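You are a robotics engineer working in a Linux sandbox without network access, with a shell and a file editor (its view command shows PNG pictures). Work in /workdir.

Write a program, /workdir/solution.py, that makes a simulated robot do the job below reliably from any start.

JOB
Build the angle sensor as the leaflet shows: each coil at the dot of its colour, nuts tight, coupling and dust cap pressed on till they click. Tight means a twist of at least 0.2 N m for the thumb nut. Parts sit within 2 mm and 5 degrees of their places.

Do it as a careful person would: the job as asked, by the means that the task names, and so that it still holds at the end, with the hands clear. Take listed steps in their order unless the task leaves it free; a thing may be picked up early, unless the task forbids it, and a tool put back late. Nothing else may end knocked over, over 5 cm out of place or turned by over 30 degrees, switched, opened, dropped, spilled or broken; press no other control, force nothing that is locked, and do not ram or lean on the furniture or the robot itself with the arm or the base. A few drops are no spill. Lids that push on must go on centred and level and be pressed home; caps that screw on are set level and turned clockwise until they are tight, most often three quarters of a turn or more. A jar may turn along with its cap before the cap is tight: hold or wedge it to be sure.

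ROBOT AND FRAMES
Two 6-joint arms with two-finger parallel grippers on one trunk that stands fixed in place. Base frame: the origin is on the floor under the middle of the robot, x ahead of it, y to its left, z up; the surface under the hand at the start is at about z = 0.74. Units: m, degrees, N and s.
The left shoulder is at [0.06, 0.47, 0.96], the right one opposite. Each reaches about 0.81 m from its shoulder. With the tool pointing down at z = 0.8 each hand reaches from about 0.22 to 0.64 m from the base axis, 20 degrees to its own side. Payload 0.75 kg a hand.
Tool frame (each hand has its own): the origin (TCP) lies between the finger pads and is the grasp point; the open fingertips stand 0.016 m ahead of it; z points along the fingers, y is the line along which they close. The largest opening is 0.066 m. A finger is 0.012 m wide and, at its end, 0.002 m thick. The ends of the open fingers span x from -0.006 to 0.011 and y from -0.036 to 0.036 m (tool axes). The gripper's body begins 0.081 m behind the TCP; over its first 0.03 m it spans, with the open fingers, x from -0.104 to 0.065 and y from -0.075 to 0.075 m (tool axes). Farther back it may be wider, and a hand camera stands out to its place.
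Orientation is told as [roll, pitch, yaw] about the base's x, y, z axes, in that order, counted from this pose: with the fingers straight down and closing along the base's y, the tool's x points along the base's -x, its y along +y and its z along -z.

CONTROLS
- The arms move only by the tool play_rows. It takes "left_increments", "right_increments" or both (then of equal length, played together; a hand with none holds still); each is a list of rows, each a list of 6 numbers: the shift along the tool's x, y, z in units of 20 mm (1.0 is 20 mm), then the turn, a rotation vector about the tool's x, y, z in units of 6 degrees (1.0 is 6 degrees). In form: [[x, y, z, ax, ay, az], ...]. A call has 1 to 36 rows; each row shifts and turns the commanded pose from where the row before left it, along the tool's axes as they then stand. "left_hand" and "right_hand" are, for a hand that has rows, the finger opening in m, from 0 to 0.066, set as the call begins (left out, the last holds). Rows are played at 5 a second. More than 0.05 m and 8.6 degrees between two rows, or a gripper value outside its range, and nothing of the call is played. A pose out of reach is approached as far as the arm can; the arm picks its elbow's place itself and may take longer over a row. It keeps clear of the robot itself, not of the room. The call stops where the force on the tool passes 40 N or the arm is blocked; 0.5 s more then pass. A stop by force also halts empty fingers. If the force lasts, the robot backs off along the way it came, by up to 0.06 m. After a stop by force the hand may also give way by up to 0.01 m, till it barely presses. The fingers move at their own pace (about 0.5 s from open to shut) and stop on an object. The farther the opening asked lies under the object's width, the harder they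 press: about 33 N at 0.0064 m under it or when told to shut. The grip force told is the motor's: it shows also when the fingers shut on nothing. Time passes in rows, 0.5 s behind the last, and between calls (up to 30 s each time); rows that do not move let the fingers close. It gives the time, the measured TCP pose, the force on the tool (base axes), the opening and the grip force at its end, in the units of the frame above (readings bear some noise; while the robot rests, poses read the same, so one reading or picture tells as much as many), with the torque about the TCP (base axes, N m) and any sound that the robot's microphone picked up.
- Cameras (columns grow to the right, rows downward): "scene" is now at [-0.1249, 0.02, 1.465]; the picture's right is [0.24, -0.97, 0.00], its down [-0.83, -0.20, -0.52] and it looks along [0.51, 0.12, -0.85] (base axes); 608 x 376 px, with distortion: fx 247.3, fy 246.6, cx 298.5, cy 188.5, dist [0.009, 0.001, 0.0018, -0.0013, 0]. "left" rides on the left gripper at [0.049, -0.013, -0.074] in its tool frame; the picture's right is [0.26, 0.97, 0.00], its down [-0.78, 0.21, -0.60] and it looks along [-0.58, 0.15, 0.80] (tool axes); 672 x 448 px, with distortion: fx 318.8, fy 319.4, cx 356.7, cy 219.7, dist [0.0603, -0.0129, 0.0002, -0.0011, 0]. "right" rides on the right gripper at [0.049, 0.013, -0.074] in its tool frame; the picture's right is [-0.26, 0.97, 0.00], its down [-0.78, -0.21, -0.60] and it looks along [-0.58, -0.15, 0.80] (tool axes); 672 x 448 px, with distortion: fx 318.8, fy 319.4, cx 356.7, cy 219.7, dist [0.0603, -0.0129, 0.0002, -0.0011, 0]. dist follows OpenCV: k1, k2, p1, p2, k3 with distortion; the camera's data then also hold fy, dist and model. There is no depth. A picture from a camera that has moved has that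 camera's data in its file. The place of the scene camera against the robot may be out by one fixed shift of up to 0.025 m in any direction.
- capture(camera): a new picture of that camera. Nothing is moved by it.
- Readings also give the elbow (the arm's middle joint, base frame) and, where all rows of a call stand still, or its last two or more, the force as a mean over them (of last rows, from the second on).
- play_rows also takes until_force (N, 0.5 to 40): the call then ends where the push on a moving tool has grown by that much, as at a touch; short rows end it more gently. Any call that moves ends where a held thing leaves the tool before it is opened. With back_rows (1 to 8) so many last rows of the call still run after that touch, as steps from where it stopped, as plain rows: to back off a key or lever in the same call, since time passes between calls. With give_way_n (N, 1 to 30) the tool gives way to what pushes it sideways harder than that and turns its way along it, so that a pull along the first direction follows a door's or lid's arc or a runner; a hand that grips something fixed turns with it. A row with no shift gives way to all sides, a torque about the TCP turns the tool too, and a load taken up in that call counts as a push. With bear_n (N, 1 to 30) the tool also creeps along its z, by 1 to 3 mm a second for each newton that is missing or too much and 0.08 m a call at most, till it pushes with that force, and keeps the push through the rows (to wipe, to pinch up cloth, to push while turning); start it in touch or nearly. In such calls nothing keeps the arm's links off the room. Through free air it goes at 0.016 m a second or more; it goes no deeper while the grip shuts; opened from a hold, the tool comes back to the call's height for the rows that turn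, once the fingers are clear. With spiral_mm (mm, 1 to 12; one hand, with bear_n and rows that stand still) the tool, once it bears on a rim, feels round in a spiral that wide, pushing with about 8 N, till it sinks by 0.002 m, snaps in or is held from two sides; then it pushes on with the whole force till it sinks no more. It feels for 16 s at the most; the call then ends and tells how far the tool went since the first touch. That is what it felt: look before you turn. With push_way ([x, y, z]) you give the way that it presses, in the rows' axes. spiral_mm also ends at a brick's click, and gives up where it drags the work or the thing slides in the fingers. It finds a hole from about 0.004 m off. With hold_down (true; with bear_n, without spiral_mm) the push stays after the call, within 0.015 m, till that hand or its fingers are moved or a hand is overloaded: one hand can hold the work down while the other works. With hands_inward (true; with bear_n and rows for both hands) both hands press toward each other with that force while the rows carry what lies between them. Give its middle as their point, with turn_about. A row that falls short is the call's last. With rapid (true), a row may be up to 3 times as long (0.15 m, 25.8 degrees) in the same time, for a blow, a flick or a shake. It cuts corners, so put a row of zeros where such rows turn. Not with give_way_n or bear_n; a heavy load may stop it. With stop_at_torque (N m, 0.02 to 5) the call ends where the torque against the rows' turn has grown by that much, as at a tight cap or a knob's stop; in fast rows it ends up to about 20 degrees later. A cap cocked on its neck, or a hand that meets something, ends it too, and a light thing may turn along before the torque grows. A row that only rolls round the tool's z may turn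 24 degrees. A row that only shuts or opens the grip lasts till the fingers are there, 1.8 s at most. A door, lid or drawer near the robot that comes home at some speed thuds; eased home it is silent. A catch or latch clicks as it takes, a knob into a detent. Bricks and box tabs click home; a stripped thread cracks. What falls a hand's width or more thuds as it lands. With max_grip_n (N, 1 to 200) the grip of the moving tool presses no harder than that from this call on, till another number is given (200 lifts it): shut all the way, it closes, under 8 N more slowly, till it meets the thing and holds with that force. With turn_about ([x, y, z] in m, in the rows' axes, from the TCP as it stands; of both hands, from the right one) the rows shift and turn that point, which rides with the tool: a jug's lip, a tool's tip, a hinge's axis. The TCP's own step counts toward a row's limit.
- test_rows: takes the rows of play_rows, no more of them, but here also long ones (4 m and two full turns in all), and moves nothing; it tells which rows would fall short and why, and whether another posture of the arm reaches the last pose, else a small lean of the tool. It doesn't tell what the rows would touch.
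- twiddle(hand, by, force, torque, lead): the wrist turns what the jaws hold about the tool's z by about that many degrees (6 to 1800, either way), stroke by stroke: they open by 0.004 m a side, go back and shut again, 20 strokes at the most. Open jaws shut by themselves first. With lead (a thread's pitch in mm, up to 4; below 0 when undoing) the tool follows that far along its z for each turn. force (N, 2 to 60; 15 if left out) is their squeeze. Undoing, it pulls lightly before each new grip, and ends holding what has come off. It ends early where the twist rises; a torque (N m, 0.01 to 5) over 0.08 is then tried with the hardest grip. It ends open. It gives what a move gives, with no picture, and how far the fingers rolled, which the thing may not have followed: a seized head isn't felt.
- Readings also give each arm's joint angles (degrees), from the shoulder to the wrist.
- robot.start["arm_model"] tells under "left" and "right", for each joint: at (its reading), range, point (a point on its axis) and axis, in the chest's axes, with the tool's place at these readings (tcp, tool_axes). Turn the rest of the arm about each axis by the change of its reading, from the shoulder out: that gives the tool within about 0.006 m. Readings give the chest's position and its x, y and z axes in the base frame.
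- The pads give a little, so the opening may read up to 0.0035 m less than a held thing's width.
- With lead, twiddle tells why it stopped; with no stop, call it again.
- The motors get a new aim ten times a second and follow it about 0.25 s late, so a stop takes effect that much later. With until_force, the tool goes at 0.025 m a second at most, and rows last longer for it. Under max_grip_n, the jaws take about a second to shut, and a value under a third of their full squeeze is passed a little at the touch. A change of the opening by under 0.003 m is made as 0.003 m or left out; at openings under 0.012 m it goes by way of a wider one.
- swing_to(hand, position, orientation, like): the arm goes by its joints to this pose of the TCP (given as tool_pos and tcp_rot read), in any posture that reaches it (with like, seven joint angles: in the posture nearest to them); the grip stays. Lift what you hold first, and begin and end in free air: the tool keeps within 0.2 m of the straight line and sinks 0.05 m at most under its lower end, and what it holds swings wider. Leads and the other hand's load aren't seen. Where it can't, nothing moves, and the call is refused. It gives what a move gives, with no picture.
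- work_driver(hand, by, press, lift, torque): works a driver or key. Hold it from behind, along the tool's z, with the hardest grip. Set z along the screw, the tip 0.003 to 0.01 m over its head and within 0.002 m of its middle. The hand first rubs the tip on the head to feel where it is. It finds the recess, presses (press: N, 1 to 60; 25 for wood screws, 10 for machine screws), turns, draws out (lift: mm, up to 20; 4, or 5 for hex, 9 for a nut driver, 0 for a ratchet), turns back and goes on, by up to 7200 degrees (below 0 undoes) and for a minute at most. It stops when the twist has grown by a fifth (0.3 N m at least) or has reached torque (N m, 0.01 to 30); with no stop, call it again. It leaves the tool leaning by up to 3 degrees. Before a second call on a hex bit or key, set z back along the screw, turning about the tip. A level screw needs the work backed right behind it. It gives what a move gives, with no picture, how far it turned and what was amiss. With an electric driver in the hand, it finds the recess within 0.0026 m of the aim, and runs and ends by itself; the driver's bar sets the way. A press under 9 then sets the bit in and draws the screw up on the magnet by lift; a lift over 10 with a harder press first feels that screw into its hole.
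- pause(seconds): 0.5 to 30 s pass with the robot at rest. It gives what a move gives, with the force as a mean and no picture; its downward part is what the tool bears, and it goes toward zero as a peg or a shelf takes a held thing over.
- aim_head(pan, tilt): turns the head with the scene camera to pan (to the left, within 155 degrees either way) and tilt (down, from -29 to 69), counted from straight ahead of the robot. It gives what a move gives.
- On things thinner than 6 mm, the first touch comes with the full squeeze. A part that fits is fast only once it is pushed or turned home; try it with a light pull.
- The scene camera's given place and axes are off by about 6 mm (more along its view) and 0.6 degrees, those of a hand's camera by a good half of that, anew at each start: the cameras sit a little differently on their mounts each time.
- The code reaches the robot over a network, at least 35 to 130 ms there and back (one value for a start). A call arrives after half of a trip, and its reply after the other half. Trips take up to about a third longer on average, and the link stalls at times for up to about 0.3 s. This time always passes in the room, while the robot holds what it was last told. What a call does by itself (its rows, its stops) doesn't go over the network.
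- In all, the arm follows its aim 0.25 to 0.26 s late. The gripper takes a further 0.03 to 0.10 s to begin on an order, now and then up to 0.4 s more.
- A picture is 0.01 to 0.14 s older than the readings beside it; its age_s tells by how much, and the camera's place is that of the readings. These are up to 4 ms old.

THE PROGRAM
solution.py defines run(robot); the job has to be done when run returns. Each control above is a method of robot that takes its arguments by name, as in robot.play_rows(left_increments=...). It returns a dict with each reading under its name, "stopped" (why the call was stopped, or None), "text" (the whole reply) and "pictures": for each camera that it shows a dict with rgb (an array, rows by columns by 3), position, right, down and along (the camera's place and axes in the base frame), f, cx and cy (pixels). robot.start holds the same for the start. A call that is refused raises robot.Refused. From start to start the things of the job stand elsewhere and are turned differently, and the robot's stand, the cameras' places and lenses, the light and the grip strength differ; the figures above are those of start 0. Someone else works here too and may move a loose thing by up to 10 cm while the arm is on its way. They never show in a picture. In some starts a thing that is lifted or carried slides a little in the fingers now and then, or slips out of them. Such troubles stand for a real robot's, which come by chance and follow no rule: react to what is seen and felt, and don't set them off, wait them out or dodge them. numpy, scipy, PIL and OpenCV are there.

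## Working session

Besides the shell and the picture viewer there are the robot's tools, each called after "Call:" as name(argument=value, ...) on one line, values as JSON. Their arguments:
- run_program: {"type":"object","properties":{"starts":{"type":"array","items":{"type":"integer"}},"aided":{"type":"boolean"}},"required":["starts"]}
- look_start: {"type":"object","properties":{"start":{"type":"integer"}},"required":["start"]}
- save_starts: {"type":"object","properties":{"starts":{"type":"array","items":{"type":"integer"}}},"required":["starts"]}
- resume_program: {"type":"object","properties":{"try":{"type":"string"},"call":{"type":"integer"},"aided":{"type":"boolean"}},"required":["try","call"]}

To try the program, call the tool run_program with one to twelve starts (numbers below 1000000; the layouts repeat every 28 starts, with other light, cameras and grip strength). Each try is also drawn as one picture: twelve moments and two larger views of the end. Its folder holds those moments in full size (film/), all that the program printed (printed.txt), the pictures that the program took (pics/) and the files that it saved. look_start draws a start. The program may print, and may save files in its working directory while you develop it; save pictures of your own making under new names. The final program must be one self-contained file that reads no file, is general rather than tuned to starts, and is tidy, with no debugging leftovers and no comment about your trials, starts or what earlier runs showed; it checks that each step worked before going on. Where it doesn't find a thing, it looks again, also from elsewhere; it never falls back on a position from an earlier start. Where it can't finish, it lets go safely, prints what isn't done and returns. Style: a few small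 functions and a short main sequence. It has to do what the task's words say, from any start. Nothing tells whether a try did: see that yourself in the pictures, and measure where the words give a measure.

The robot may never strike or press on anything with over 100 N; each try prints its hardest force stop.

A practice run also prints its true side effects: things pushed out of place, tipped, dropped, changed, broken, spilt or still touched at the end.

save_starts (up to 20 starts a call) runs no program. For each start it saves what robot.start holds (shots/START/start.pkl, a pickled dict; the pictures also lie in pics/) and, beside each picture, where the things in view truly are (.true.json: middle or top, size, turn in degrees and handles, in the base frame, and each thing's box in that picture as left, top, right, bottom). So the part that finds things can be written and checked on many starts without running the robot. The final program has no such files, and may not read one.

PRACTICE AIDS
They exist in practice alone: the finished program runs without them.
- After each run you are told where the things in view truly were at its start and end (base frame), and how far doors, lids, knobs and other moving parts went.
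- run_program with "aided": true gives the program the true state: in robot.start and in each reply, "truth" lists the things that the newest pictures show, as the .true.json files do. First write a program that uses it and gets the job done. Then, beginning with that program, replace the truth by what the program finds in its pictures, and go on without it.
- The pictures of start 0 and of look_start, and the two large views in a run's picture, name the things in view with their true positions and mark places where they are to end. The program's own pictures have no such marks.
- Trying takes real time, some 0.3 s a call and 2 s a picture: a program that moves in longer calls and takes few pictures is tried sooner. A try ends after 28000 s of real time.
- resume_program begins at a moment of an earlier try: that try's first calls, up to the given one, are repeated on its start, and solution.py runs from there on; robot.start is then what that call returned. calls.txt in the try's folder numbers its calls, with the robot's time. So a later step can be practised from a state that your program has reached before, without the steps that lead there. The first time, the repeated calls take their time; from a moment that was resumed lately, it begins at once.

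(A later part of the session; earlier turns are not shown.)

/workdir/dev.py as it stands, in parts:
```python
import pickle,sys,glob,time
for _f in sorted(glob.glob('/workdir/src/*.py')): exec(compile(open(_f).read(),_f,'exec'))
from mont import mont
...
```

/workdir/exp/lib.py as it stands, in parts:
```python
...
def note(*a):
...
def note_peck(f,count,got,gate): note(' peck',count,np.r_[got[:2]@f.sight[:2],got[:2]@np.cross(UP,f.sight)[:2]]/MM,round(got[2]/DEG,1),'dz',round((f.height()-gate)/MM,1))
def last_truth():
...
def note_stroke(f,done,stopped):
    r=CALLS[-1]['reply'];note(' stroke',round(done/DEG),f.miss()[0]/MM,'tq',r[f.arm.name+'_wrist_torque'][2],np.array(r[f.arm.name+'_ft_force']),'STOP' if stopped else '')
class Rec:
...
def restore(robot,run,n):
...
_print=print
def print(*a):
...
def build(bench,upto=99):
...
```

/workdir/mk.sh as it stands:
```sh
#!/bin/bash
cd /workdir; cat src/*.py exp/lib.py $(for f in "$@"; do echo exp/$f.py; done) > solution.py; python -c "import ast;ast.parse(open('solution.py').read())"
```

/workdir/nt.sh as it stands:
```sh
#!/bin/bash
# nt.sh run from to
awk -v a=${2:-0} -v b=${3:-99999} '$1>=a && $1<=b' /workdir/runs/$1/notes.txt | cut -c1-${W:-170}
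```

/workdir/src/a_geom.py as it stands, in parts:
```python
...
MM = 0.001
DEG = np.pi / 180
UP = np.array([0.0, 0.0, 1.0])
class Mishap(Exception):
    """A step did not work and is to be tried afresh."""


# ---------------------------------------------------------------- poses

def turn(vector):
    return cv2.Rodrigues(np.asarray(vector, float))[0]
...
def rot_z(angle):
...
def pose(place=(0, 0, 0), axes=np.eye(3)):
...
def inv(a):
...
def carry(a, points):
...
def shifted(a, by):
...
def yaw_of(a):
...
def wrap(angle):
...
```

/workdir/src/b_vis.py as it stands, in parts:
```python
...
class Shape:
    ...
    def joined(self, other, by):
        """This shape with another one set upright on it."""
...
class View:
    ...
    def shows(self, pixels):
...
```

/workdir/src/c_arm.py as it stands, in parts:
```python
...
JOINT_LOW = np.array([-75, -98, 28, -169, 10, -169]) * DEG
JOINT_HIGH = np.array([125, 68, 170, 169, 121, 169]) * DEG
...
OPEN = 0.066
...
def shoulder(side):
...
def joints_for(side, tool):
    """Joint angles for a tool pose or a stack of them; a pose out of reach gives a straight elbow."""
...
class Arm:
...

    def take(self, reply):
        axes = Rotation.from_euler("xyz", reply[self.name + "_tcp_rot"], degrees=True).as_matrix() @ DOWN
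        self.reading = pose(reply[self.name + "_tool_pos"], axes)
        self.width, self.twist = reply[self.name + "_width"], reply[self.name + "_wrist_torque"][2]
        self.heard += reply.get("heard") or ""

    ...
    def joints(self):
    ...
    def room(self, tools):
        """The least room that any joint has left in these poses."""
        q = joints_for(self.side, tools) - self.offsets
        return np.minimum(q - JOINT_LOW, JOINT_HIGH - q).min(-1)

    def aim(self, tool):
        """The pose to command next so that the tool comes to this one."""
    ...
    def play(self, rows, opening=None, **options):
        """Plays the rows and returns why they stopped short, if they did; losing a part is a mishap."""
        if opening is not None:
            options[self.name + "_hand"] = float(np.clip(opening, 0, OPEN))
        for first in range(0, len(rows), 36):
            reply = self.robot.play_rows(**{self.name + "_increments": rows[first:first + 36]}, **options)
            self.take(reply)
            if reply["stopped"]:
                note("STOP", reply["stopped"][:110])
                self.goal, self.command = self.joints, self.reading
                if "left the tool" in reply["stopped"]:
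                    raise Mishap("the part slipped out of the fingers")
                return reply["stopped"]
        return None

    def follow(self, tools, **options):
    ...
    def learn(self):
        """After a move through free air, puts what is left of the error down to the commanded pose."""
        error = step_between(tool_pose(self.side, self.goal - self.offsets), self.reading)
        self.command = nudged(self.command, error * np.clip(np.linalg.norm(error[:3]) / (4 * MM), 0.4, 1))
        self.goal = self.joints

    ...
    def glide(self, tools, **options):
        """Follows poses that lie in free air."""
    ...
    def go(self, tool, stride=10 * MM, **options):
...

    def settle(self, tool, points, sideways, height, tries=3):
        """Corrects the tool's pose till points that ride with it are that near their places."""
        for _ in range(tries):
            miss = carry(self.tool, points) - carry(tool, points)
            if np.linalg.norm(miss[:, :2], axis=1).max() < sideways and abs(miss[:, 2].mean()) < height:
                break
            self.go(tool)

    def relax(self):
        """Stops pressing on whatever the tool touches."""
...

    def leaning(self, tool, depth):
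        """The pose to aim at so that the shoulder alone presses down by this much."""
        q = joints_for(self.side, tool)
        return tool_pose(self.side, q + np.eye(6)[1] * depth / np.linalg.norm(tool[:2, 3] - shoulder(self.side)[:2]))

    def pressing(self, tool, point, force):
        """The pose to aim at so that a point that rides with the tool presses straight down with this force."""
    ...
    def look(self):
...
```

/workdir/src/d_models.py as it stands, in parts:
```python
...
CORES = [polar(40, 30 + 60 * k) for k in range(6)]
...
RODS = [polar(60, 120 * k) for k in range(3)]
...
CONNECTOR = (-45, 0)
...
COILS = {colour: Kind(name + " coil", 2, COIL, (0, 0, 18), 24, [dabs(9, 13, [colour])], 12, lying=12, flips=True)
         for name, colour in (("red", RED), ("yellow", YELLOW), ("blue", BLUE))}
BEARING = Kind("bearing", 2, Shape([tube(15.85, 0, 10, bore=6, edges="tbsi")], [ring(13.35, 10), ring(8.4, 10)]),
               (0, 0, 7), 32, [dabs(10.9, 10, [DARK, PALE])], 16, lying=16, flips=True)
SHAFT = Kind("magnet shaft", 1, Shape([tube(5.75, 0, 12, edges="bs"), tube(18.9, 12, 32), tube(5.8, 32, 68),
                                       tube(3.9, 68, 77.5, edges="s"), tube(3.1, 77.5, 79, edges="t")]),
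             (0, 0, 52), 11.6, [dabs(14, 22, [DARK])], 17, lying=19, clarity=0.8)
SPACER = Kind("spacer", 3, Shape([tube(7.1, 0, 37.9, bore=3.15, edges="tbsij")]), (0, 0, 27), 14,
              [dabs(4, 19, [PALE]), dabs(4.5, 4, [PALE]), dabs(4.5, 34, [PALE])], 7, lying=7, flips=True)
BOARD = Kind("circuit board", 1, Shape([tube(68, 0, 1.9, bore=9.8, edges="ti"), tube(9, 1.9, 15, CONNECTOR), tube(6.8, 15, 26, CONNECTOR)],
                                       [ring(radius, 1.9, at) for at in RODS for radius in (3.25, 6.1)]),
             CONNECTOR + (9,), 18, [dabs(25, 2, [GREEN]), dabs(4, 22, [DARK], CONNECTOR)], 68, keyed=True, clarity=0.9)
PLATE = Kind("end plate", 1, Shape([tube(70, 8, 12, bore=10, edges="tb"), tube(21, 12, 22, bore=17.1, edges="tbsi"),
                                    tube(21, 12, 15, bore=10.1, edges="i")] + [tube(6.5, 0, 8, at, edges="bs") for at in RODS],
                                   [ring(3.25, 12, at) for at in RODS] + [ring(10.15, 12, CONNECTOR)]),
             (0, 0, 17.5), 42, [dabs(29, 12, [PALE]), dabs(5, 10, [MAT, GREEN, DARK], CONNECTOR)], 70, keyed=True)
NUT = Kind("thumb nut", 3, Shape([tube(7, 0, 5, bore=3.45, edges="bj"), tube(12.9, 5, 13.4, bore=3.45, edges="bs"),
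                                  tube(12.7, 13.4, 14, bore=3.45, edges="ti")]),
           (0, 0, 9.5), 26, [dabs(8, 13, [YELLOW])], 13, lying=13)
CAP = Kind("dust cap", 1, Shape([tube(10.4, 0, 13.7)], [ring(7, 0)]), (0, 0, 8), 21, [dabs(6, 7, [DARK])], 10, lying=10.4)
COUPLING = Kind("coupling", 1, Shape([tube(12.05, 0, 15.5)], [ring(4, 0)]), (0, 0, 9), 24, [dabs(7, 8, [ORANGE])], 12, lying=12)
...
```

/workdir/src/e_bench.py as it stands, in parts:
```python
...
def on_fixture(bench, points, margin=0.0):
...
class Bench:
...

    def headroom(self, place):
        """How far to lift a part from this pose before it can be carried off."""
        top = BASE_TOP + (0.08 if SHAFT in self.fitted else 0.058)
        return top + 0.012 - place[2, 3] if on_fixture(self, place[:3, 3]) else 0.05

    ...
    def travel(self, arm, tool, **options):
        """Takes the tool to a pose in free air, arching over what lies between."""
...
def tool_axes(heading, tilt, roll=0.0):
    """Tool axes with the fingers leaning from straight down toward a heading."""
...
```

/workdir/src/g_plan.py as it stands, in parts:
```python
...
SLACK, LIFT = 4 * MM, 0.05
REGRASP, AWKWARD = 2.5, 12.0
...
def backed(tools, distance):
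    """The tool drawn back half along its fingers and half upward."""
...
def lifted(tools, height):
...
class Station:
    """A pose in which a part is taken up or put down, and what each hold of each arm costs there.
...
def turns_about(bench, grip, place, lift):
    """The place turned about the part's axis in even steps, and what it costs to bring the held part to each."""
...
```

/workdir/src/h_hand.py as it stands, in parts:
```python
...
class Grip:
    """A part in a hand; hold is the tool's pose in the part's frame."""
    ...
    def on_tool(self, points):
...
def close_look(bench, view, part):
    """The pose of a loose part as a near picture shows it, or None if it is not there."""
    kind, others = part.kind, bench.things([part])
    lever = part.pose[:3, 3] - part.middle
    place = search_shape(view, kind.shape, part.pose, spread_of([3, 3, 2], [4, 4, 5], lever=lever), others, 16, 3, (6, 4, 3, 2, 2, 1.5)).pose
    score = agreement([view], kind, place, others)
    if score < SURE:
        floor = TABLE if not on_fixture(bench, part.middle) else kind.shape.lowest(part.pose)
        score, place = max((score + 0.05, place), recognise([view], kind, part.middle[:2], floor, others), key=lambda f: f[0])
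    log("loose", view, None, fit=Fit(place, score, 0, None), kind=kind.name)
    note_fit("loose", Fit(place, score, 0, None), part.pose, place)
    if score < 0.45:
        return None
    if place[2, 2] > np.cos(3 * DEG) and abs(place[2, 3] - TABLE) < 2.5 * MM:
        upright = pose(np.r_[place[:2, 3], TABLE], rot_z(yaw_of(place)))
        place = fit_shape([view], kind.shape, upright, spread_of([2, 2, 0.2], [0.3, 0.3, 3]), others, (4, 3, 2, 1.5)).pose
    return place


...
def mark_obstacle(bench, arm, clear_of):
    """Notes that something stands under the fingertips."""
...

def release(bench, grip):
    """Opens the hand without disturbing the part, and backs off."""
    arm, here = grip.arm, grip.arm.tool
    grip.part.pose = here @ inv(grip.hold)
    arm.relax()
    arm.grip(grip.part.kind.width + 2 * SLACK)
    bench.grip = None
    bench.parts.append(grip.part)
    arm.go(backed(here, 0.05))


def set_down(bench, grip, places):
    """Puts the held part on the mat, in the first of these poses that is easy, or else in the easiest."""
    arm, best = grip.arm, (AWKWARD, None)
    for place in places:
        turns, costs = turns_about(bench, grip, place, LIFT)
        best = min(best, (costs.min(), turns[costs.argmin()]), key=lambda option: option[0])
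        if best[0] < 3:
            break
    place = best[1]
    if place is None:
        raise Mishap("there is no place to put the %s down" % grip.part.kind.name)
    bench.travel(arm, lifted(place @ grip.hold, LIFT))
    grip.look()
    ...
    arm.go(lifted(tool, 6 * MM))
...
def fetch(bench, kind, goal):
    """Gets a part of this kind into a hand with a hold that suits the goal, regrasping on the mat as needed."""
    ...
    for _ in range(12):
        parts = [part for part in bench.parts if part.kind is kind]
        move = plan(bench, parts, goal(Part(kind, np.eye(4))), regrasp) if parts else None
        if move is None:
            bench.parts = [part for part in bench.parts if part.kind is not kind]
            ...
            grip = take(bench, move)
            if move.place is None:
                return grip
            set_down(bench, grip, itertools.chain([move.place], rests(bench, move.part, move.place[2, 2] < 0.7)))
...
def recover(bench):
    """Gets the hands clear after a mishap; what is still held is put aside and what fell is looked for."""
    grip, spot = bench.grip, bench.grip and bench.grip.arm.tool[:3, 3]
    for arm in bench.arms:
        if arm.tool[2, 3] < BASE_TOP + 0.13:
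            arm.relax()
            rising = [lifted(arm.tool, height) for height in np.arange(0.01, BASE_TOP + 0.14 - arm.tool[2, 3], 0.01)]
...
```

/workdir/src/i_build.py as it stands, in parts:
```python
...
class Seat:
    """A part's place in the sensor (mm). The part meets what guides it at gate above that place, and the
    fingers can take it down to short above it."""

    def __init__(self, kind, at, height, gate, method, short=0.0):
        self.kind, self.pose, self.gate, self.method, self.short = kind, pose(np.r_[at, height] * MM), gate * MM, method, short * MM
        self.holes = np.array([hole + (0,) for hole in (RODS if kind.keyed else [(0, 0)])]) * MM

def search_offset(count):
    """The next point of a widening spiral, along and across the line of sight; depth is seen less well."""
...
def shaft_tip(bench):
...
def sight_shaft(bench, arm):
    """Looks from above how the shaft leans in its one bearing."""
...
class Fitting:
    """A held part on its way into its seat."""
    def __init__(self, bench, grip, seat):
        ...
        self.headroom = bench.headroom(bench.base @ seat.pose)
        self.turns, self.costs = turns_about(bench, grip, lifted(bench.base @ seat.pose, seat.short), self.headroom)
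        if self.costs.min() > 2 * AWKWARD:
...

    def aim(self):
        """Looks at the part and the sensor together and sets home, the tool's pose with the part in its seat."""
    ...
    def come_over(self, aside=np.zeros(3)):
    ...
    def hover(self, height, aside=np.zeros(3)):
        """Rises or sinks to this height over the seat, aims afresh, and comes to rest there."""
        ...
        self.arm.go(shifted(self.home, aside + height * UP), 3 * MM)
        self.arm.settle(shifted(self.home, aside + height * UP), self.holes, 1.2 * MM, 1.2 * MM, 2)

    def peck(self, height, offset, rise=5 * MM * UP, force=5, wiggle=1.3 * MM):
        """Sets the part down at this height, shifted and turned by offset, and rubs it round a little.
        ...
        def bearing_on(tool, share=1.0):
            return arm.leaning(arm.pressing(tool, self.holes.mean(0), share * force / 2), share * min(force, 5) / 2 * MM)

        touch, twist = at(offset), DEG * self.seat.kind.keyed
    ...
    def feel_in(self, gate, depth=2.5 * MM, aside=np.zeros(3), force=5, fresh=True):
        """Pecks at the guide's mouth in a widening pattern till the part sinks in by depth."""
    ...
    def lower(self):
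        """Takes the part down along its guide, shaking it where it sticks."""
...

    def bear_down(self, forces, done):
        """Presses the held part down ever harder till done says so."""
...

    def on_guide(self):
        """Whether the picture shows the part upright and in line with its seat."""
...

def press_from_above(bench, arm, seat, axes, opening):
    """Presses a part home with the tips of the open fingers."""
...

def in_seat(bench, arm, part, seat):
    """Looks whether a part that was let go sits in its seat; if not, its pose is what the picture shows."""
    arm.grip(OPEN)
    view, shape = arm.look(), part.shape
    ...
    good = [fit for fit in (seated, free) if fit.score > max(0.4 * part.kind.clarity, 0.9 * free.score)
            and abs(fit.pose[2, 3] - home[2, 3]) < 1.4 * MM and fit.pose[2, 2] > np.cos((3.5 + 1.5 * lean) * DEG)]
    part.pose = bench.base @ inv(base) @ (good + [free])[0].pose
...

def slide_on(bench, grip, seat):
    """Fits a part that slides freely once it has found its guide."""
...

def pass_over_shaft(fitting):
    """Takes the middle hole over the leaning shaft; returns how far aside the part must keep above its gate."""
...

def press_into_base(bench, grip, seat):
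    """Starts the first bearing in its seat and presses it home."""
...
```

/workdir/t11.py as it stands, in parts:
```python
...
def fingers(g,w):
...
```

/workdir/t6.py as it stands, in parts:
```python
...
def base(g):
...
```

```bash
cd /workdir && cp -r src src_old2 && python - <<'EOF'
import re
def sub(f,a,b,n=1):
    s=open(f).read();assert s.count(a)>=1,(f,a);open(f,'w').write(s.replace(a,b) if n==0 else s.replace(a,b,n))
sub('src/a_geom.py','''    """A step did not work and is to be tried afresh."""
''','''    """A step did not work and is to be tried afresh."""


class Slip(Mishap):
    """The held part has left the fingers."""
''')
f='src/c_arm.py'
sub(f,'''reply[self.name + "_wrist_torque"][2]''','''-axes[:, 2] @ reply[self.name + "_wrist_torque"]''')
sub(f,'''        """The least room that any joint has left in these poses."""
        q = joints_for(self.side, tools) - self.offsets
        return np.minimum(q - JOINT_LOW, JOINT_HIGH - q).min(-1)''','''        """The least room that any joint has left in these poses; a stretched arm is unsteady and needs more."""
        q = joints_for(self.side, tools) - self.offsets
        return np.minimum((q - JOINT_LOW) * [1, 1, 0.3, 1, 1, 1], JOINT_HIGH - q).min(-1)''')
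sub(f,'raise Mishap("the part slipped','raise Slip("the part slipped')
sub(f,'/ (4 * MM), 0.4, 1))','/ (6 * MM), 0.4, 1))')
sub(f,'sideways, height, tries=3):','sideways, height, tries=5):')
sub(f,'''    def leaning(self, tool, depth):''','''    def comes_free(self):
        """Pulls lightly and tells whether what the fingers hold comes along."""
        here, self.goal = self.tool, self.joints
        for heights in ((2, 4, 6), (6.5, 7)):
            self.follow([shifted(here, z * MM * UP) for z in heights])
            if self.tool[2, 3] > here[2, 3] + 2.5 * MM:
                return True
        self.relax()
        return False

    def leaning(self, tool, depth):''')
f='src/h_hand.py'
s=open(f).read()
a=s.index('def take(');b=s.index('def set_down(')
s=s[:a]+'''def close_on(bench, move):
    """Lowers the open fingers round the part and shuts them."""
    part, arm, kind = move.part, move.arm, move.part.kind
    tool, pinch = part.pose @ move.hold, carry(inv(move.hold), [kind.grip])

    def miss():
        return np.linalg.norm(carry(arm.tool, pinch) - carry(tool, pinch))

    arm.go(backed(tool, 0.02), opening=kind.width + 2 * SLACK, max_grip_n=60)
    arm.settle(backed(tool, 0.02), pinch, 1.2 * MM, 2 * MM)
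    blocked = arm.move(tool, 5 * MM) or miss() > 6.5 * MM
    if not blocked:
        arm.learn()
        arm.settle(tool, pinch, 1.2 * MM, 1.0 * MM, 3)
    if blocked or miss() > 3.5 * MM:
        mark_obstacle(bench, arm, part)
        raise Mishap("something is in the way of the fingers")
    arm.grip(0)
    note("gripped", arm.width / MM, (carry(arm.tool, pinch) - carry(tool, pinch))[0] / MM, "q3", arm.joints[2] / DEG)
    if abs(arm.width + MM - kind.width) > 3 * MM:
        arm.grip(kind.width + 2 * SLACK)
        raise Mishap("the fingers did not close on the " + kind.name)
    held = inv(arm.tool) @ part.pose
    return Grip(arm, part, inv(shifted(held, carry(held, kind.grip) * [0, -1, 0])))


def take(bench, move):
    """Picks the part up and looks how it sits between the fingers; one that sits fast on the sensor is left there."""
    part, arm = move.part, move.arm
    grip = bench.grip = close_on(bench, move)
    bench.parts.remove(part)
    if on_fixture(bench, part.middle) and not arm.comes_free():
        release(bench)
    else:
        arm.go(lifted(part.pose @ move.hold, bench.headroom(part.pose)))
        grip.look()
    return grip


def release(bench):
    """Opens the hand without disturbing what it holds, and backs off."""
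    if bench.grip:
        arm, part, here = bench.grip.arm, bench.grip.part, bench.grip.arm.tool
        part.pose = here @ inv(bench.grip.hold)
        arm.relax()
        arm.grip(part.kind.width + 2 * SLACK)
        bench.grip = None
        bench.parts.append(part)
        arm.go(backed(here, 0.05))


'''+s[b:]
s=s.replace('release(bench, grip)','release(bench)')
s=s.replace('''        parts = [part for part in bench.parts if part.kind is kind]
        move =''','''        parts = [part for part in bench.parts if part.kind is kind]
        parts = [part for part in parts if on_fixture(bench, part.middle)] or parts
        move =''')
s=s.replace('''            if move.place is None:
                return grip''','''            if move.place is None or not bench.grip:
                return grip''')
s=s.replace('''    grip, spot = bench.grip, bench.grip and bench.grip.arm.tool[:3, 3]
    for arm''','''    grip, spot = bench.grip, bench.grip and bench.grip.arm.tool[:3, 3]
    if grip and on_fixture(bench, spot) and not grip.arm.comes_free():
        return release(bench)
    for arm''')
s=s.replace('if score < 0.45:','if score < 0.4:')
open(f,'w').write(s)

f='src/i_build.py'
s=open(f).read()
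s=s.replace('''    fingers can take it down to short above it."""

    def __init__(self, kind, at, height, gate, method, short=0.0):
        self.kind, self.pose, self.gate, self.method, self.short = kind, pose(np.r_[at, height] * MM), gate * MM, method, short * MM
''','''    fingers can take it down to short above it. begin gets it onto its guide and finish gets it home."""

    def __init__(self, kind, at, height, gate, begin, finish, short=0.0):
        self.kind, self.pose, self.gate, self.short = kind, pose(np.r_[at, height] * MM), gate * MM, short * MM
        self.begin, self.finish = begin, finish
''')
a=s.index('        self.turns, self.costs = turns_about');b=s.index('    def aim(self):')
s=s[:a]+'''        turns, costs = turns_about(bench, grip, lifted(bench.base @ seat.pose, seat.short), self.headroom)
        if costs.min() > 2 * AWKWARD:
            raise Mishap("the %s sits too far askew in the fingers" % seat.kind.name)
        index, self.arc = longest_arc(costs) if seat.kind is NUT else (costs.argmin(), 0.0)
        self.place = lifted(inv(bench.base) @ turns[index], -seat.short)
        self.home, self.holes = bench.base @ self.place @ grip.hold, grip.on_tool(seat.holes)
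        self.sight, self.arm.heard = None, ""

'''+s[b:]
s=s.replace('self.holes, 1.2 * MM, 1.2 * MM, 2)','self.holes, 1.2 * MM, 1.5 * MM, 3)')
s=s.replace('''            return arm.leaning(arm.pressing(tool, self.holes.mean(0), share * force / 2), share * min(force, 5) / 2 * MM)
''','''            light = min(force, 5) / 2
            return arm.leaning(arm.pressing(tool, self.holes.mean(0), share * (force - light)), share * light * MM)
''')
a=s.index('    def bear_down(');b=s.index('    def on_guide(')
s=s[:a]+'''    def clicked(self):
        return "snap" in self.arm.heard or "click" in self.arm.heard

'''+s[b:]
a=s.index('def press_from_above(');b=s.index('def in_seat(')
s=s[:a]+'''def press_from_above(fitting):
    """Presses a part home with the tips of the open fingers."""
    arm, seat, axes = fitting.arm, fitting.seat, fitting.home[:3, :3]
    axes = tool_axes(np.arctan2(-axes[0, 1], axes[1, 1]), -np.arcsin(axes[2, 0]))[0]
    tip = np.array([4 + 5 * np.clip(-axes[2, 0] / 0.06, -1, 1), 0, 15.6]) * MM
    top = carry(fitting.bench.base @ seat.pose, seat.kind.height * UP)
    tool, over = pose(top - axes @ tip, axes), seat.gate + 4 * MM
    arm.go(lifted(tool, over + 0.01), opening=max(seat.kind.width - 0.012, 0.012))
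    arm.go(lifted(tool, over))
    arm.settle(lifted(tool, over), [tip], 0.8 * MM, 2 * MM)
    height = seat.short
    arm.move(lifted(tool, height), 2 * MM)
    for force in (4, 8, 12, 16, 20, 24, 28, 32, 35):
        before, height = height, (carry(arm.tool, tip) - top)[2]
        note("press", force, (carry(arm.tool, tip) - top) / MM, arm.heard)
        if force > 20 and before - 0.3 * MM < height < 0.5 * MM or arm.move(arm.pressing(lifted(tool, height), tip, force), 3 * MM):
            break
    arm.goal = arm.joints
    arm.move(lifted(tool, over))
    arm.go(backed(tool, 0.05))


'''+s[b:]
s=s.replace('''def in_seat(bench, arm, part, seat):
    """Looks whether a part that was let go sits in its seat; if not, its pose is what the picture shows."""
    arm.grip(OPEN)''','''def in_seat(fitting):
    """Lets the part go and looks whether it sits in its seat; if not, its pose is what the picture shows."""
    bench, arm, part, seat = fitting.bench, fitting.arm, fitting.grip.part, fitting.seat
    release(bench)
    arm.grip(OPEN)''')
s=s.replace('and abs(fit.pose[2, 3] - home[2, 3]) < 1.4 * MM and','and -3 * MM < fit.pose[2, 3] - home[2, 3] < 1.5 * MM and')
a=s.index('def slide_on(');b=s.index('def pass_over_shaft(')
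s=s[:a]+'''def slide_on(fitting):
    """Takes down a part that slides freely once it has found its guide."""
    seat, gate, aside = fitting.seat, fitting.seat.gate, np.zeros(3)
    if seat.kind.keyed:
        aside = pass_over_shaft(fitting)
    else:
        fitting.come_over()
    for _ in range(4):
        fitting.feel_in(gate, aside=aside)
        fitting.lower()
        if fitting.height() > seat.gate - 4.5 * MM:
            gate = fitting.height()
        elif fitting.on_guide():
            return
    raise Mishap("the %s does not slide on" % seat.kind.name)


'''+s[b:]
a=s.index('def press_into_base(')
s=s[:a]+'''def set_into_base(fitting):
    """Feels the rim of the first bearing's seat and starts the bearing in it."""
    fitting.come_over()
    fitting.hover(fitting.seat.gate + 5 * MM)
    fitting.peck(fitting.seat.gate, np.r_[4.5 * MM * fitting.home[:2, 1], 0], wiggle=0)
    note("rim", fitting.height() / MM)
    fitting.feel_in(fitting.height(), 1.0 * MM, fresh=False)


def set_over_shaft(fitting):
    """Takes the second bearing over the shaft's tip and shoulder and starts it in the hub."""
    lean = shaft_tip(fitting.bench) - carry(fitting.bench.base, fitting.seat.pose[:3, 3])
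    fitting.come_over(lean * [1, 1, 0])
    fitting.home = shifted(fitting.home, lean * [1, 1, 0])
    fitting.feel_in(lean[2], aside=lean * [1, 1, 0])
    fitting.arm.goal = fitting.arm.joints
    fitting.arm.move(lifted(fitting.home, 0.018), 3 * MM)
    fitting.aim()
    for force in (5, 8, 12, 16, 16, 20, 20, 24):
        fitting.peck(min(fitting.height(), 0.013), np.zeros(3), 2 * MM * UP, force)
        note("shoulder", force, fitting.miss()[0] / MM)
        if fitting.height() < 0.009:
            break


def click_on(fitting):
    """Sets a part on its plug and bears down on it till it clicks."""
    arm = fitting.arm
    fitting.come_over()
    fitting.feel_in(fitting.seat.gate, 2 * MM)
    for force in (5, 10, 15, 20, 24, 28):
        note("bear", force, fitting.miss()[0] / MM, arm.heard)
        if fitting.clicked() or arm.follow([arm.pressing(lifted(fitting.home, fitting.height()), fitting.holes[0], force)] * 3):
            break


def press_home(fitting):
    """Presses a part that sits on its guide till it is seen in its seat."""
    release(fitting.bench)
    if fitting.clicked() and in_seat(fitting):
        return True
    for _ in range(2):
        press_from_above(fitting)
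        if in_seat(fitting):
            return True
    return False


# ---------------------------------------------------------------- the thumb nuts

PITCH, TURN = 1 * MM, 2 * np.pi
TIGHT = 0.2


def longest_arc(costs):
    """The last index and the length of the longest run of easy turns."""
    easy = np.tile(costs < costs.min() + 2, 2)
    runs = np.array([len(list(itertools.takewhile(bool, easy[:end + 1][::-1][:len(costs) // 2]))) for end in range(len(costs), len(easy))])
    merit = [run - 0.5 * np.take(costs, range(end - run + 1, end + 1), mode="wrap").max(initial=0) for end, run in enumerate(runs)]
    end = int(np.argmax(merit))
    return end, (runs[end] - 1) * TURN / len(costs)


def sweep(fitting, start, end, height, offset=np.zeros(2)):
    """The tool's poses as it goes round the nut; angles count clockwise from home."""
    centre = carry(fitting.home, fitting.holes[0])
    return [pose(centre + np.r_[offset, height], rot_z(-angle)) @ pose(-centre) @ fitting.home
            for angle in np.linspace(start, end, int(abs(end - start) / (7.5 * DEG)) + 2)]


def start_thread(fitting):
    """Sets the nut on its rod and turns it till a light pull no longer lifts it."""
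    arm, gate = fitting.arm, fitting.seat.gate
    note("arc", fitting.arc / DEG)
    fitting.come_over()
    for count in range(10):
        fitting.hover(gate + 5 * MM)
        along, across = search_offset(count and 2 * count + 2)
        wanted, trim = along * fitting.sight + across * np.cross(UP, fitting.sight), np.zeros(3)
        for _ in range(4):
            got = fitting.peck(gate, wanted + trim, force=3, wiggle=0)
            note_peck(fitting, count, got, gate)
            if np.linalg.norm(got - wanted) < 0.5 * MM:
                break
            trim += 0.6 * (wanted - got)
        arm.follow([arm.pressing(tool, fitting.holes[0], 4) for tool in sweep(fitting, 0, fitting.arc, fitting.height(), (wanted + trim)[:2])])
        note_stroke(fitting, fitting.arc, False)
        if not arm.comes_free():
            return
        arm.glide(sweep(fitting, fitting.arc, 0, gate + 7 * MM))
    raise Mishap("the nut does not take the thread")


def regrip(fitting, height):
    """Lets the nut go, goes back to the start of the stroke and takes it again."""
    arm, start = fitting.arm, lifted(fitting.home, height)
    angle = wrap(-yaw_of(arm.tool @ inv(fitting.home)) - fitting.arc / 2) + fitting.arc / 2
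    arm.relax()
    arm.glide([arm.tool] * 3 + sweep(fitting, angle, -2 * DEG, height) + [start], opening=NUT.width + 2 * SLACK)
    arm.settle(start, fitting.holes, 1.2 * MM, 1.5 * MM)
    arm.grip(0)
    if abs(arm.width + MM - NUT.width) > 3 * MM:
        raise Mishap("the nut came off its rod")


def tighten(fitting):
    """Runs the nut down stroke by stroke, at last in small steps, till the wrist feels that it is tight."""
    arm, gate, arc = fitting.arm, fitting.seat.gate, fitting.arc
    turns, twists = arc / TURN, []
    while turns < gate / PITCH + 2:
        height = max(gate - PITCH * turns, 0) - 2 * MM
        regrip(fitting, height)
        near = turns + arc / TURN > gate / PITCH - 0.4 or max(twists[-2:], default=0) > 1.5 * TIGHT
        stops = np.linspace(0, arc, int(arc / (6 * DEG)) + 1 if near else 2)
        for start, end in zip(stops, stops[1:]):
            arm.follow(sweep(fitting, start, end, height)[1:])
            note_stroke(fitting, turns * TURN + end, False)
            twists.append(arm.twist)
            if sum(twists > np.percentile(twists, 25) + 1.45 * TIGHT) >= 2:
                return in_seat(fitting) or turns + end / TURN > gate / PITCH - 1
        turns += arc / TURN
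    return in_seat(fitting) and max(twists) > np.percentile(twists, 25) + TIGHT


# ---------------------------------------------------------------- the job

def seats(bench):
    """The seats in the leaflet's order; within a step, the hardest to reach comes first."""
    def far_first(step):
        def distance(seat):
            return min(np.linalg.norm(carry(bench.base, seat.pose[:3, 3]) - shoulder(arm.side)) for arm in bench.arms)
        return sorted(step, key=distance, reverse=True)

    coils = [COILS[max(COILS, key=lambda colour: votes[colour])] for votes in bench.dots]
    return [Seat(BEARING, (0, 0), 0, 5.8, set_into_base, press_home, short=4.5),
            *far_first(Seat(kind, at, 0, 25, slide_on, in_seat) for kind, at in zip(coils, CORES)),
            Seat(SHAFT, (0, 0), 1, 9, slide_on, in_seat),
            *far_first(Seat(SPACER, at, 0, 57.4, slide_on, in_seat) for at in RODS),
            Seat(BOARD, (0, 0), 38, 19.4, slide_on, in_seat),
            Seat(PLATE, (0, 0), 40, 17.4, slide_on, in_seat),
            Seat(BEARING, (0, 0), 56, 10, set_over_shaft, press_home, short=4.5),
            *far_first(Seat(NUT, at, 52, 5.4, start_thread, tighten) for at in RODS),
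            Seat(CAP, CONNECTOR, 54, 10, click_on, press_home),
            Seat(COUPLING, (0, 0), 70, 10, click_on, press_home)]


def add_to_sensor(bench, part, seat):
    bench.parts.remove(part)
    bench.fitted.append(seat.kind)
    if seat.kind is SHAFT:
        bench.shaft = part
        return
    bench.sensor = bench.sensor.joined(part.shape, seat.pose[:3, 3])
    if seat.begin is set_over_shaft:
        bench.sensor, bench.shaft = bench.sensor.joined(SHAFT.shape, MM * UP), None


def fit(bench, grip, seat):
    """Gets a part that is in the hand, or already fast on its guide, into its seat; tells whether it is."""
    fitting = Fitting(bench, grip, seat)
    try:
        if bench.grip:
            seat.begin(fitting)
        else:
            bench.travel(grip.arm, backed(fitting.home, 0.05))
    except Slip:
        if np.linalg.norm(fitting.miss().mean(0)) > seat.gate - 2 * MM:
            raise
    return seat.finish(fitting)


def install(bench, seat):
    """Fits one part, trying afresh after a mishap; tells whether it sits in its seat."""
    def goal(part):
        place = lifted(bench.base @ seat.pose, seat.short)
        return Station(bench, part, place, bench.headroom(place), 5, 60 * DEG * (seat.kind is NUT))

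    trouble = False
    for _ in range(8):
        try:
            if trouble:
                recover(bench)
            trouble = False
            if bench.shaft and seat.kind in (BOARD, PLATE, BEARING):
                sight_shaft(bench, min(bench.arms, key=lambda arm: np.linalg.norm(arm.tool[:3, 3] - bench.base[:3, 3])))
            grip = fetch(bench, seat.kind, goal)
            if fit(bench, grip, seat):
                add_to_sensor(bench, grip.part, seat)
                return True
            print("The %s is not in its seat yet." % seat.kind.name)
        except Mishap as mishap:
            print("Trying again:", mishap)
            trouble = True
    return False
'''
open(f,'w').write(s)
sub('exp/lib.py',"'tq',r[f.arm.name+'_wrist_torque'][2],np.array(r[f.arm.name+'_ft_force']),'STOP' if stopped else '')","'tq',round(float(f.arm.twist),2),nut_truth(f))")
open('exp/lib.py','a').write('''def nut_truth(f):
    c=carry(f.bench.base,f.seat.pose[:3,3]);T=[t for t in last_truth() if 'nut' in t['name'] and np.linalg.norm(np.array(t['centre'])-c)<.025]
    return (T[0]['centre'][2],T[0]['yaw'],T[0]['tilt']) if T else ''
''')
EOF
grep -n "aside" src/i_build.py | head -30; echo "036_start0 467 19" > exp/res.txt; ./mk.sh res
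```

```text
76:    def come_over(self, aside=np.zeros(3)):
77:        self.bench.travel(self.arm, shifted(self.home, aside + self.headroom * UP))
86:    def hover(self, height, aside=np.zeros(3)):
89:        self.arm.go(shifted(self.home, aside + (height + 2 * MM) * UP), 6 * MM)
91:        self.arm.go(shifted(self.home, aside + height * UP), 3 * MM)
92:        self.arm.settle(shifted(self.home, aside + height * UP), self.holes, 1.2 * MM, 1.5 * MM, 3)
113:    def feel_in(self, gate, depth=2.5 * MM, aside=np.zeros(3), force=5, fresh=True):
118:                self.hover(gate + 5 * MM, aside)
123:            got = self.peck(gate, wanted + trim, 5 * MM * UP + aside, force)
203:    seat, gate, aside = fitting.seat, fitting.seat.gate, np.zeros(3)
205:        aside = pass_over_shaft(fitting)
209:        fitting.feel_in(gate, aside=aside)
219:    """Takes the middle hole over the leaning shaft; returns how far aside the part must keep above its gate."""
222:    tip, aside = lean[2] - fitting.seat.kind.shape.tubes[0, 2], lean * [1, 1, 0]
223:    fitting.come_over(aside)
224:    fitting.hover(lean[2] + 5 * MM, aside)
226:        arm.go(shifted(fitting.home, 0.8 * aside + (tip - 14 * MM) * UP), 3 * MM)
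228:    arm.go(shifted(fitting.home, 0.8 * aside + (fitting.seat.gate + 7 * MM) * UP), 3 * MM)
229:    return 0.45 * aside
246:    fitting.feel_in(lean[2], aside=lean * [1, 1, 0])
```

```bash
cd /workdir && cat > sub.py <<'EOF'
def sub(f,a,b,n=1):
    f=f if '/' in f else [g for g in __import__('glob').glob('/workdir/src/*.py') if g.split('/')[-1].startswith(f)][0]
    s=open(f).read();assert s.count(a)>=1,(f,a);assert n!=1 or s.count(a)==1,('many',f,a);open(f,'w').write(s.replace(a,b))
def between(f,a,b,new):
    f=[g for g in __import__('glob').glob('/workdir/src/*.py') if g.split('/')[-1].startswith(f)][0]
    s=open(f).read();i=s.index(a);j=s.index(b,i) if b else len(s);open(f,'w').write(s[:i]+new+s[j:])
EOF
python - <<'EOF'
from sub import *
sub('i','''        raise Mishap("the nut came off its rod")
''','''        raise Mishap("the nut came off its rod")
    fitting.bench.hold(fitting.grip)
''')
sub('h','''    grip = bench.grip = close_on(bench, move)
    bench.parts.remove(part)
''','''    grip = close_on(bench, move)
    bench.hold(grip)
''')
sub('e','''    def headroom(self, place):''','''    def hold(self, grip):
        self.grip, self.parts = grip, [part for part in self.parts if part is not grip.part]

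    def headroom(self, place):''')
EOF
cat > exp/res.py <<'EOF'
def run(robot):
    import glob
    best=[]
    for line in open('/workdir/exp/res.txt').read().strip().split('\n'):
        run_,n,upto=line.split()
        bench=restore(robot,run_,int(n))
        best.append((sum(np.linalg.norm(a.reading[:3,3]-robot.start[a.name+'_tool_pos']) for a in bench.arms),line))
    run_,n,upto=min(best)[1].split()
    if min(best)[0]>0.002: _print('MISMATCH',min(best))
    bench=restore(robot,run_,int(n));build(bench,int(upto))
EOF
printf "036_start0 467 19\n036_start6 597 19\n036_start22 444 19\n" > exp/res.txt; ./mk.sh res
```

```text
(no output)
```

Call:
resume_program(try="036_start0", call=467, aided=true)

```text
start 0: the program ran to its end; ended at 1734 s after 580 calls; force stops 0; side effects: none; picture: runs/048_start0/film.png
truly, at the start (base frame, m): coil middle [0.328, 0.26, 0.759], turned 67.0 degrees; coil middle [0.262, 0.366, 0.753], turned -124.0 degrees; coil middle [0.266, 0.177, 0.759], turned -90.0 degrees; coil middle [0.418, 0.148, 0.753], turned 80.0 degrees; coil middle [0.247, 0.225, 0.753], turned 107.0 degrees; coil middle [0.317, 0.411, 0.753], turned -1.0 degrees; ball bearing middle [0.517, -0.137, 0.745], turned -89.0 degrees; ball bearing middle [0.573, -0.11, 0.745], turned 113.0 degrees; magnet shaft middle [0.578, 0.025, 0.779], turned -77.0 degrees; spacer middle [0.544, 0.114, 0.759], turned -112.0 degrees; spacer middle [0.472, -0.169, 0.759], turned 136.0 degrees; spacer middle [0.612, 0.326, 0.759], turned 155.0 degrees; round circuit board middle [0.302, -0.296, 0.763], turned -155.0 degrees; end plate middle [0.491, -0.318, 0.751], turned 96.0 degrees; thumb nut middle [0.273, 0.082, 0.747], turned -62.0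 degrees; thumb nut middle [0.241, 0.006, 0.747], turned -85.0 degrees
truly, at the end (base frame, m): ball bearing middle [0.42, 0.0, 0.821], turned 150.0 degrees; magnet shaft middle [0.42, 0.0, 0.8], turned -59.0 degrees; spacer middle [0.39, 0.051, 0.779], turned 130.0 degrees; round circuit board middle [0.42, 0.0, 0.811], turned -90.0 degrees; end plate middle [0.42, 0.0, 0.81], turned -90.0 degrees; thumb nut middle [0.48, 0.0, 0.818], turned -150.0 degrees; thumb nut middle [0.39, -0.052, 0.818], turned -159.0 degrees; thumb nut middle [0.39, 0.052, 0.818], turned -114.0 degrees; shaft coupling middle [0.42, 0.0, 0.838], turned -86.0 degrees; dust cap middle [0.375, 0.0, 0.821], turned -2.0 degrees
fitted 19 cpu 37
```

View /workdir/runs/048_start0/film.png

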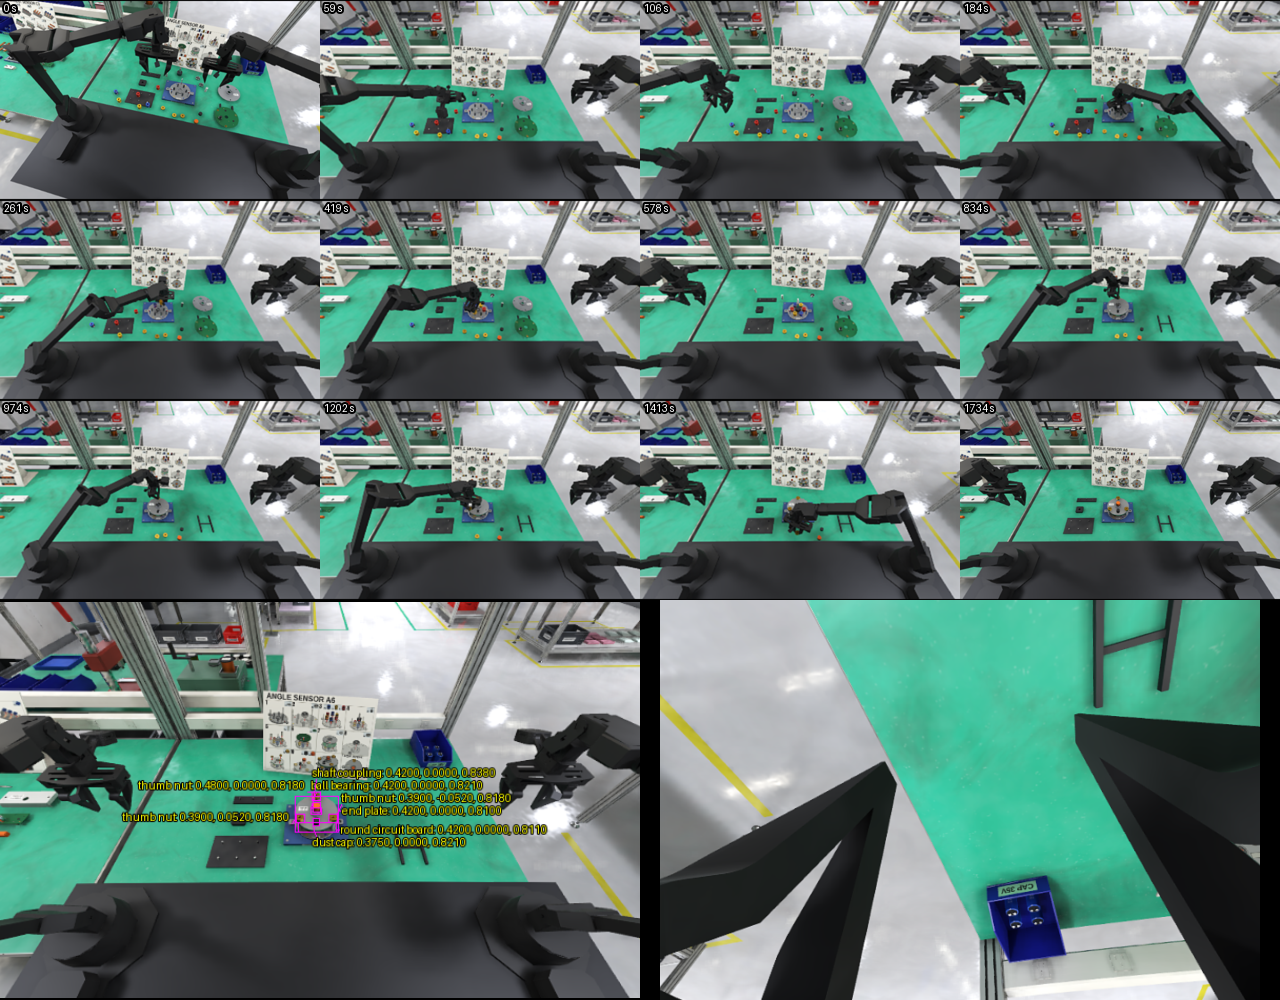

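```bash
cd /workdir; ./nt.sh 048_start0 | grep -v stroke | cut -c1-150; ./nt.sh 048_start0 | grep stroke | awk '$6>0.2' | cut -c1-100
```

```text
467 ===== 13 bearing t 0 cpu 1
469 sensor 0.62 491 [-0.6,-0.2,-0.2,-0.1,-0.0,-0.1]
469 lean 0.47 74 [-0.0,0.2,0.1,0.0,0.3,0.0]
469 route bearing 1 right 1.78 15.0 0.82 0.9608179
471 loose 0.71 0 [-1.4,0.0,-0.1,-0.0,0.3,-0.1]
475 gripped 30.1 [0.9,0.3,-0.0] q3 44.96
477 held 0.6 162 [-2.7,-0.0,1.1,0.5,-2.6,-0.2]
480 held 0.6 161 [0.3,0.0,-0.2,0.0,1.4,-0.0]
480 sensor 0.56 366 [-0.3,-0.7,-1.0,-0.1,-0.1,0.1]
485  peck 0 [-2.1,-0.6] 0.0 dz -5.4
487 held 0.62 161 [-0.1,-0.0,0.2,0.1,-0.6,-0.0]
487 sensor 0.62 324 [-0.1,0.0,-0.1,-0.1,-0.0,-0.0]
488 shoulder 5 [0.3,-0.1,11.5]
489 shoulder 8 [0.1,0.1,9.3]
490 shoulder 12 [0.1,0.2,7.2]
497 press 4 [0.6,1.4,8.3] 
498 press 8 [-0.3,0.3,7.9] 
499 press 12 [0.2,0.8,7.9] 
500 press 16 [0.4,0.9,7.8] 
501 press 20 [0.0,0.2,4.9] 
502 press 24 [-0.6,-0.5,-0.4] 
503 press 28 [-0.1,0.1,-0.5] 
507 sensor 0.64 313 [-0.3,-0.1,-0.3,0.0,-0.1,-0.0]
507 SEATED? 0.67 174 [-0.4,-0.1,-0.3,-0.2,0.2,-0.0] free 0.73 169 [-0.3,0.4,-1.5,1.4,1.8,0.0] true None None
507 ===== 14 thumb nut t 795 cpu 4
507 route thumb nut 1 left 0.79 20.0 0.19 0.596943
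510 loose 0.44 0 [0.1,-0.6,-0.3,-1.9,-0.0,0.1]
515 gripped 24.4 [1.1,-0.6,0.1] q3 98.55
517 held 0.8 64 [-0.0,-0.2,0.3,0.3,0.3,-0.2]
517 arc 100.0
520 held 0.71 64 [0.3,-0.1,-0.3,0.2,0.6,-0.2]
520 sensor 0.66 63 [-0.7,-0.2,-0.4,-0.1,0.0,0.1]
525  peck 0 [0.2,0.4] -0.0 dz 0.1
689 sensor 0.73 53 [-0.4,0.6,-0.4,-0.0,-0.0,0.0]
689 SEATED? 0.58 94 [-0.2,-0.1,-0.0,0.0,-0.1,0.0] free 0.66 95 [-0.4,0.4,0.4,3.1,-0.1,0.0] true None None
689 ===== 15 thumb nut t 1089 cpu 14
689 route thumb nut 1 left 0.1 0.0 0.06 0.038259078
691 loose 0.72 0 [1.7,-0.2,0.4,-0.6,-1.4,-0.0]
695 gripped 24.9 [-0.5,-0.3,-0.8] q3 62.41
697 held 0.68 68 [0.1,-0.1,1.3,0.3,1.1,-0.0]
697 arc 176.0
700 held 0.69 67 [0.9,-0.3,-0.7,-0.0,5.0,0.1]
700 sensor 0.66 300 [0.1,0.2,-0.4,-0.1,0.1,-0.3]
702  peck 0 [-0.2,-0.6] -0.0 dz 0.2
703  peck 0 [-0.1,-0.8] 0.0 dz 0.2
704  peck 0 [0.3,-0.4] 0.0 dz 0.5
705  peck 0 [-0.9,-0.6] -0.0 dz 2.6
710 held 0.63 66 [0.8,-0.1,1.7,-0.2,2.2,0.1]
710 sensor 0.68 308 [0.3,-0.0,0.6,-0.2,0.0,-0.1]
712  peck 1 [-0.3,-0.7] 0.0 dz 1.2
713  peck 1 [-2.2,0.7] 0.0 dz 1.2
714  peck 1 [-0.9,-0.3] 0.0 dz 0.7
813 sensor 0.64 771 [0.4,0.2,-0.3,-0.1,-0.1,-0.1]
813 SEATED? 0.61 93 [0.4,-0.1,0.1,-0.1,0.1,-0.0] free 0.72 93 [0.2,0.6,2.5,-2.7,-0.4,-0.0] true None None
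813 ===== 16 thumb nut t 1335 cpu 21
860 found thumb nut 0.82 [240.3,6.3,748.5] 1
860 route thumb nut 1 right 0.05 0.0 0.01 0.038432
862 loose 0.72 0 [-0.7,1.2,-1.8,-0.5,3.2,-0.1]
869 gripped 24.9 [0.4,1.4,1.7] q3 76.27
871 held 0.75 66 [0.4,0.2,-0.8,-0.2,2.3,-0.0]
871 arc 176.0
874 held 0.63 66 [0.2,0.0,-0.1,0.2,0.7,-0.0]
874 sensor 0.66 418 [-0.1,0.4,-0.3,-0.0,0.0,-0.1]
876  peck 0 [0.3,0.1] 0.0 dz 1.0
976 sensor 0.61 792 [0.0,0.2,-0.7,-0.1,-0.1,-0.2]
976 SEATED? 0.65 93 [0.1,-0.1,0.0,0.1,0.1,0.0] free 0.73 92 [-0.1,-0.1,2.5,0.6,-5.3,-0.1] true None None
976 ===== 17 dust cap t 1617 cpu 30
976 route dust cap 1 right 0.16 5.0 0.08 0.08562649
978 loose 0.77 0 [0.6,0.3,-1.0,-0.1,0.0,0.0]
982 gripped 19.8 [-1.0,-1.0,-0.8] q3 109.56
984 held 0.85 38 [-0.8,-0.0,0.4,0.9,-1.4,-0.1]
987 held 0.67 37 [0.2,-0.0,0.3,-0.3,3.7,0.1]
987 sensor 0.62 411 [0.1,0.3,-0.8,-0.2,-0.2,-0.2]
990  peck 0 [0.5,-0.2] 0.0 dz -4.4
990 bear 5 [0.0,0.0,5.6] 
991 bear 10 [-0.1,-0.0,3.3] 
992 bear 15 [0.3,0.2,0.8] 
993 bear 20 [0.3,0.2,0.6] 
994 bear 24 [0.4,0.6,-0.1] snap
999 sensor 0.61 873 [-0.0,-0.1,-0.6,-0.1,-0.2,-0.1]
999 SEATED? 0.69 73 [0.5,0.2,0.2,-0.0,0.0,0.0] free 0.73 73 [-0.1,-0.1,0.7,-1.5,2.7,0.1] true None None
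999 ===== 18 coupling t 1649 cpu 33
999 route coupling 1 right 0.23 10.0 0.07 0.15875125
1001 loose 0.91 0 [0.3,1.1,-0.5,0.9,-0.7,-0.1]
1004 gripped 22.9 [-0.6,-0.4,-0.1] q3 113.49
1006 held 0.83 50 [-0.2,0.3,0.4,-0.3,2.5,0.1]
1009 held 0.7 50 [-0.1,-0.2,0.5,0.2,0.1,-0.1]
1009 sensor 0.54 476 [-0.2,-0.1,-0.4,-0.0,0.1,-0.0]
1013  peck 0 [-0.2,-1.2] 0.0 dz -0.1
1014  peck 1 [-0.8,-1.2] -0.0 dz -0.2
1015  peck 2 [0.7,-0.2] 0.0 dz -0.5
1016  peck 3 [-0.1,0.0] 0.0 dz -1.9
1017  peck 4 [-1.2,-0.1] 0.0 dz -0.6
1018  peck 5 [-0.0,0.2] 0.0 dz -2.0
1020 held 0.73 50 [-0.1,0.0,-0.1,-0.0,-0.3,0.0]
1020 sensor 0.58 414 [-0.2,0.1,-0.1,-0.1,0.0,0.0]
1024  peck 6 [-0.2,0.2] -0.0 dz -1.2
1025  peck 7 [-0.3,-0.6] 0.0 dz -1.0
1026  peck 8 [1.5,-0.6] -0.0 dz -0.2
1027  peck 9 [-0.3,1.1] -0.0 dz -0.4
1028  peck 10 [0.4,-1.4] -0.0 dz -0.2
1029  peck 11 [0.7,1.0] -0.0 dz -1.1
1031 held 0.75 49 [-0.2,0.0,0.1,-0.2,-0.2,0.1]
1031 sensor 0.56 507 [0.0,0.2,-0.5,0.0,-0.1,-0.1]
1036  peck 12 [-1.3,0.2] -0.0 dz -0.3
1037  peck 13 [2.5,0.6] -0.0 dz -2.3
1037 bear 5 [0.0,-0.0,7.7] 
1038 bear 10 [-0.1,-0.2,5.9] 
1039 bear 15 [-0.3,-0.6,4.2] 
1040 bear 20 [-0.6,-0.4,3.3] 
1041 bear 24 [-0.5,-0.5,-0.6] snap
1046 sensor 0.64 541 [-0.2,-0.1,-0.6,0.0,-0.0,-0.1]
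1046 SEATED? 0.85 84 [0.3,0.4,-0.1,-0.2,0.1,0.0] free 0.87 84 [0.4,0.5,-0.6,-0.6,0.3,-0.0] true None None
679  stroke 2019 [0.2,0.3,-3.5] tq 0.3 (0.818,-138.0,0)
680  stroke 2025 [0.4,-0.1,-3.5] tq 0.24 (0.818,-142.0,0)
681  stroke 2031 [0.6,-0.2,-3.4] tq 0.23 (0.818,-142.0,0)
682  stroke 2037 [1.1,-0.3,-3.3] tq 0.28 (0.818,-142.0,0)
683  stroke 2044 [0.9,-0.2,-3.4] tq 0.35 (0.818,-146.0,0)
684  stroke 2050 [0.6,-0.0,-3.3] tq 0.43 (0.818,-151.0,0)
805  stroke 2009 [-0.7,-0.3,-3.0] tq 0.25 
806  stroke 2015 [-0.3,-0.1,-3.0] tq 0.35 
807  stroke 2021 [-0.4,-0.1,-3.1] tq 0.46 
808  stroke 2027 [-0.5,-0.4,-3.2] tq 0.55 
967  stroke 2015 [-0.5,0.2,-1.6] tq 0.24 (0.818,-138.0,0)
968  stroke 2021 [-0.5,0.3,-1.7] tq 0.3 (0.818,-144.0,0)
969  stroke 2027 [-0.5,0.2,-1.8] tq 0.38 (0.818,-150.0,0)
970  stroke 2033 [-0.5,0.3,-1.8] tq 0.49 (0.818,-155.0,0)
971  stroke 2039 [-0.5,0.2,-1.7] tq 0.5 (0.818,-159.0,0)
```

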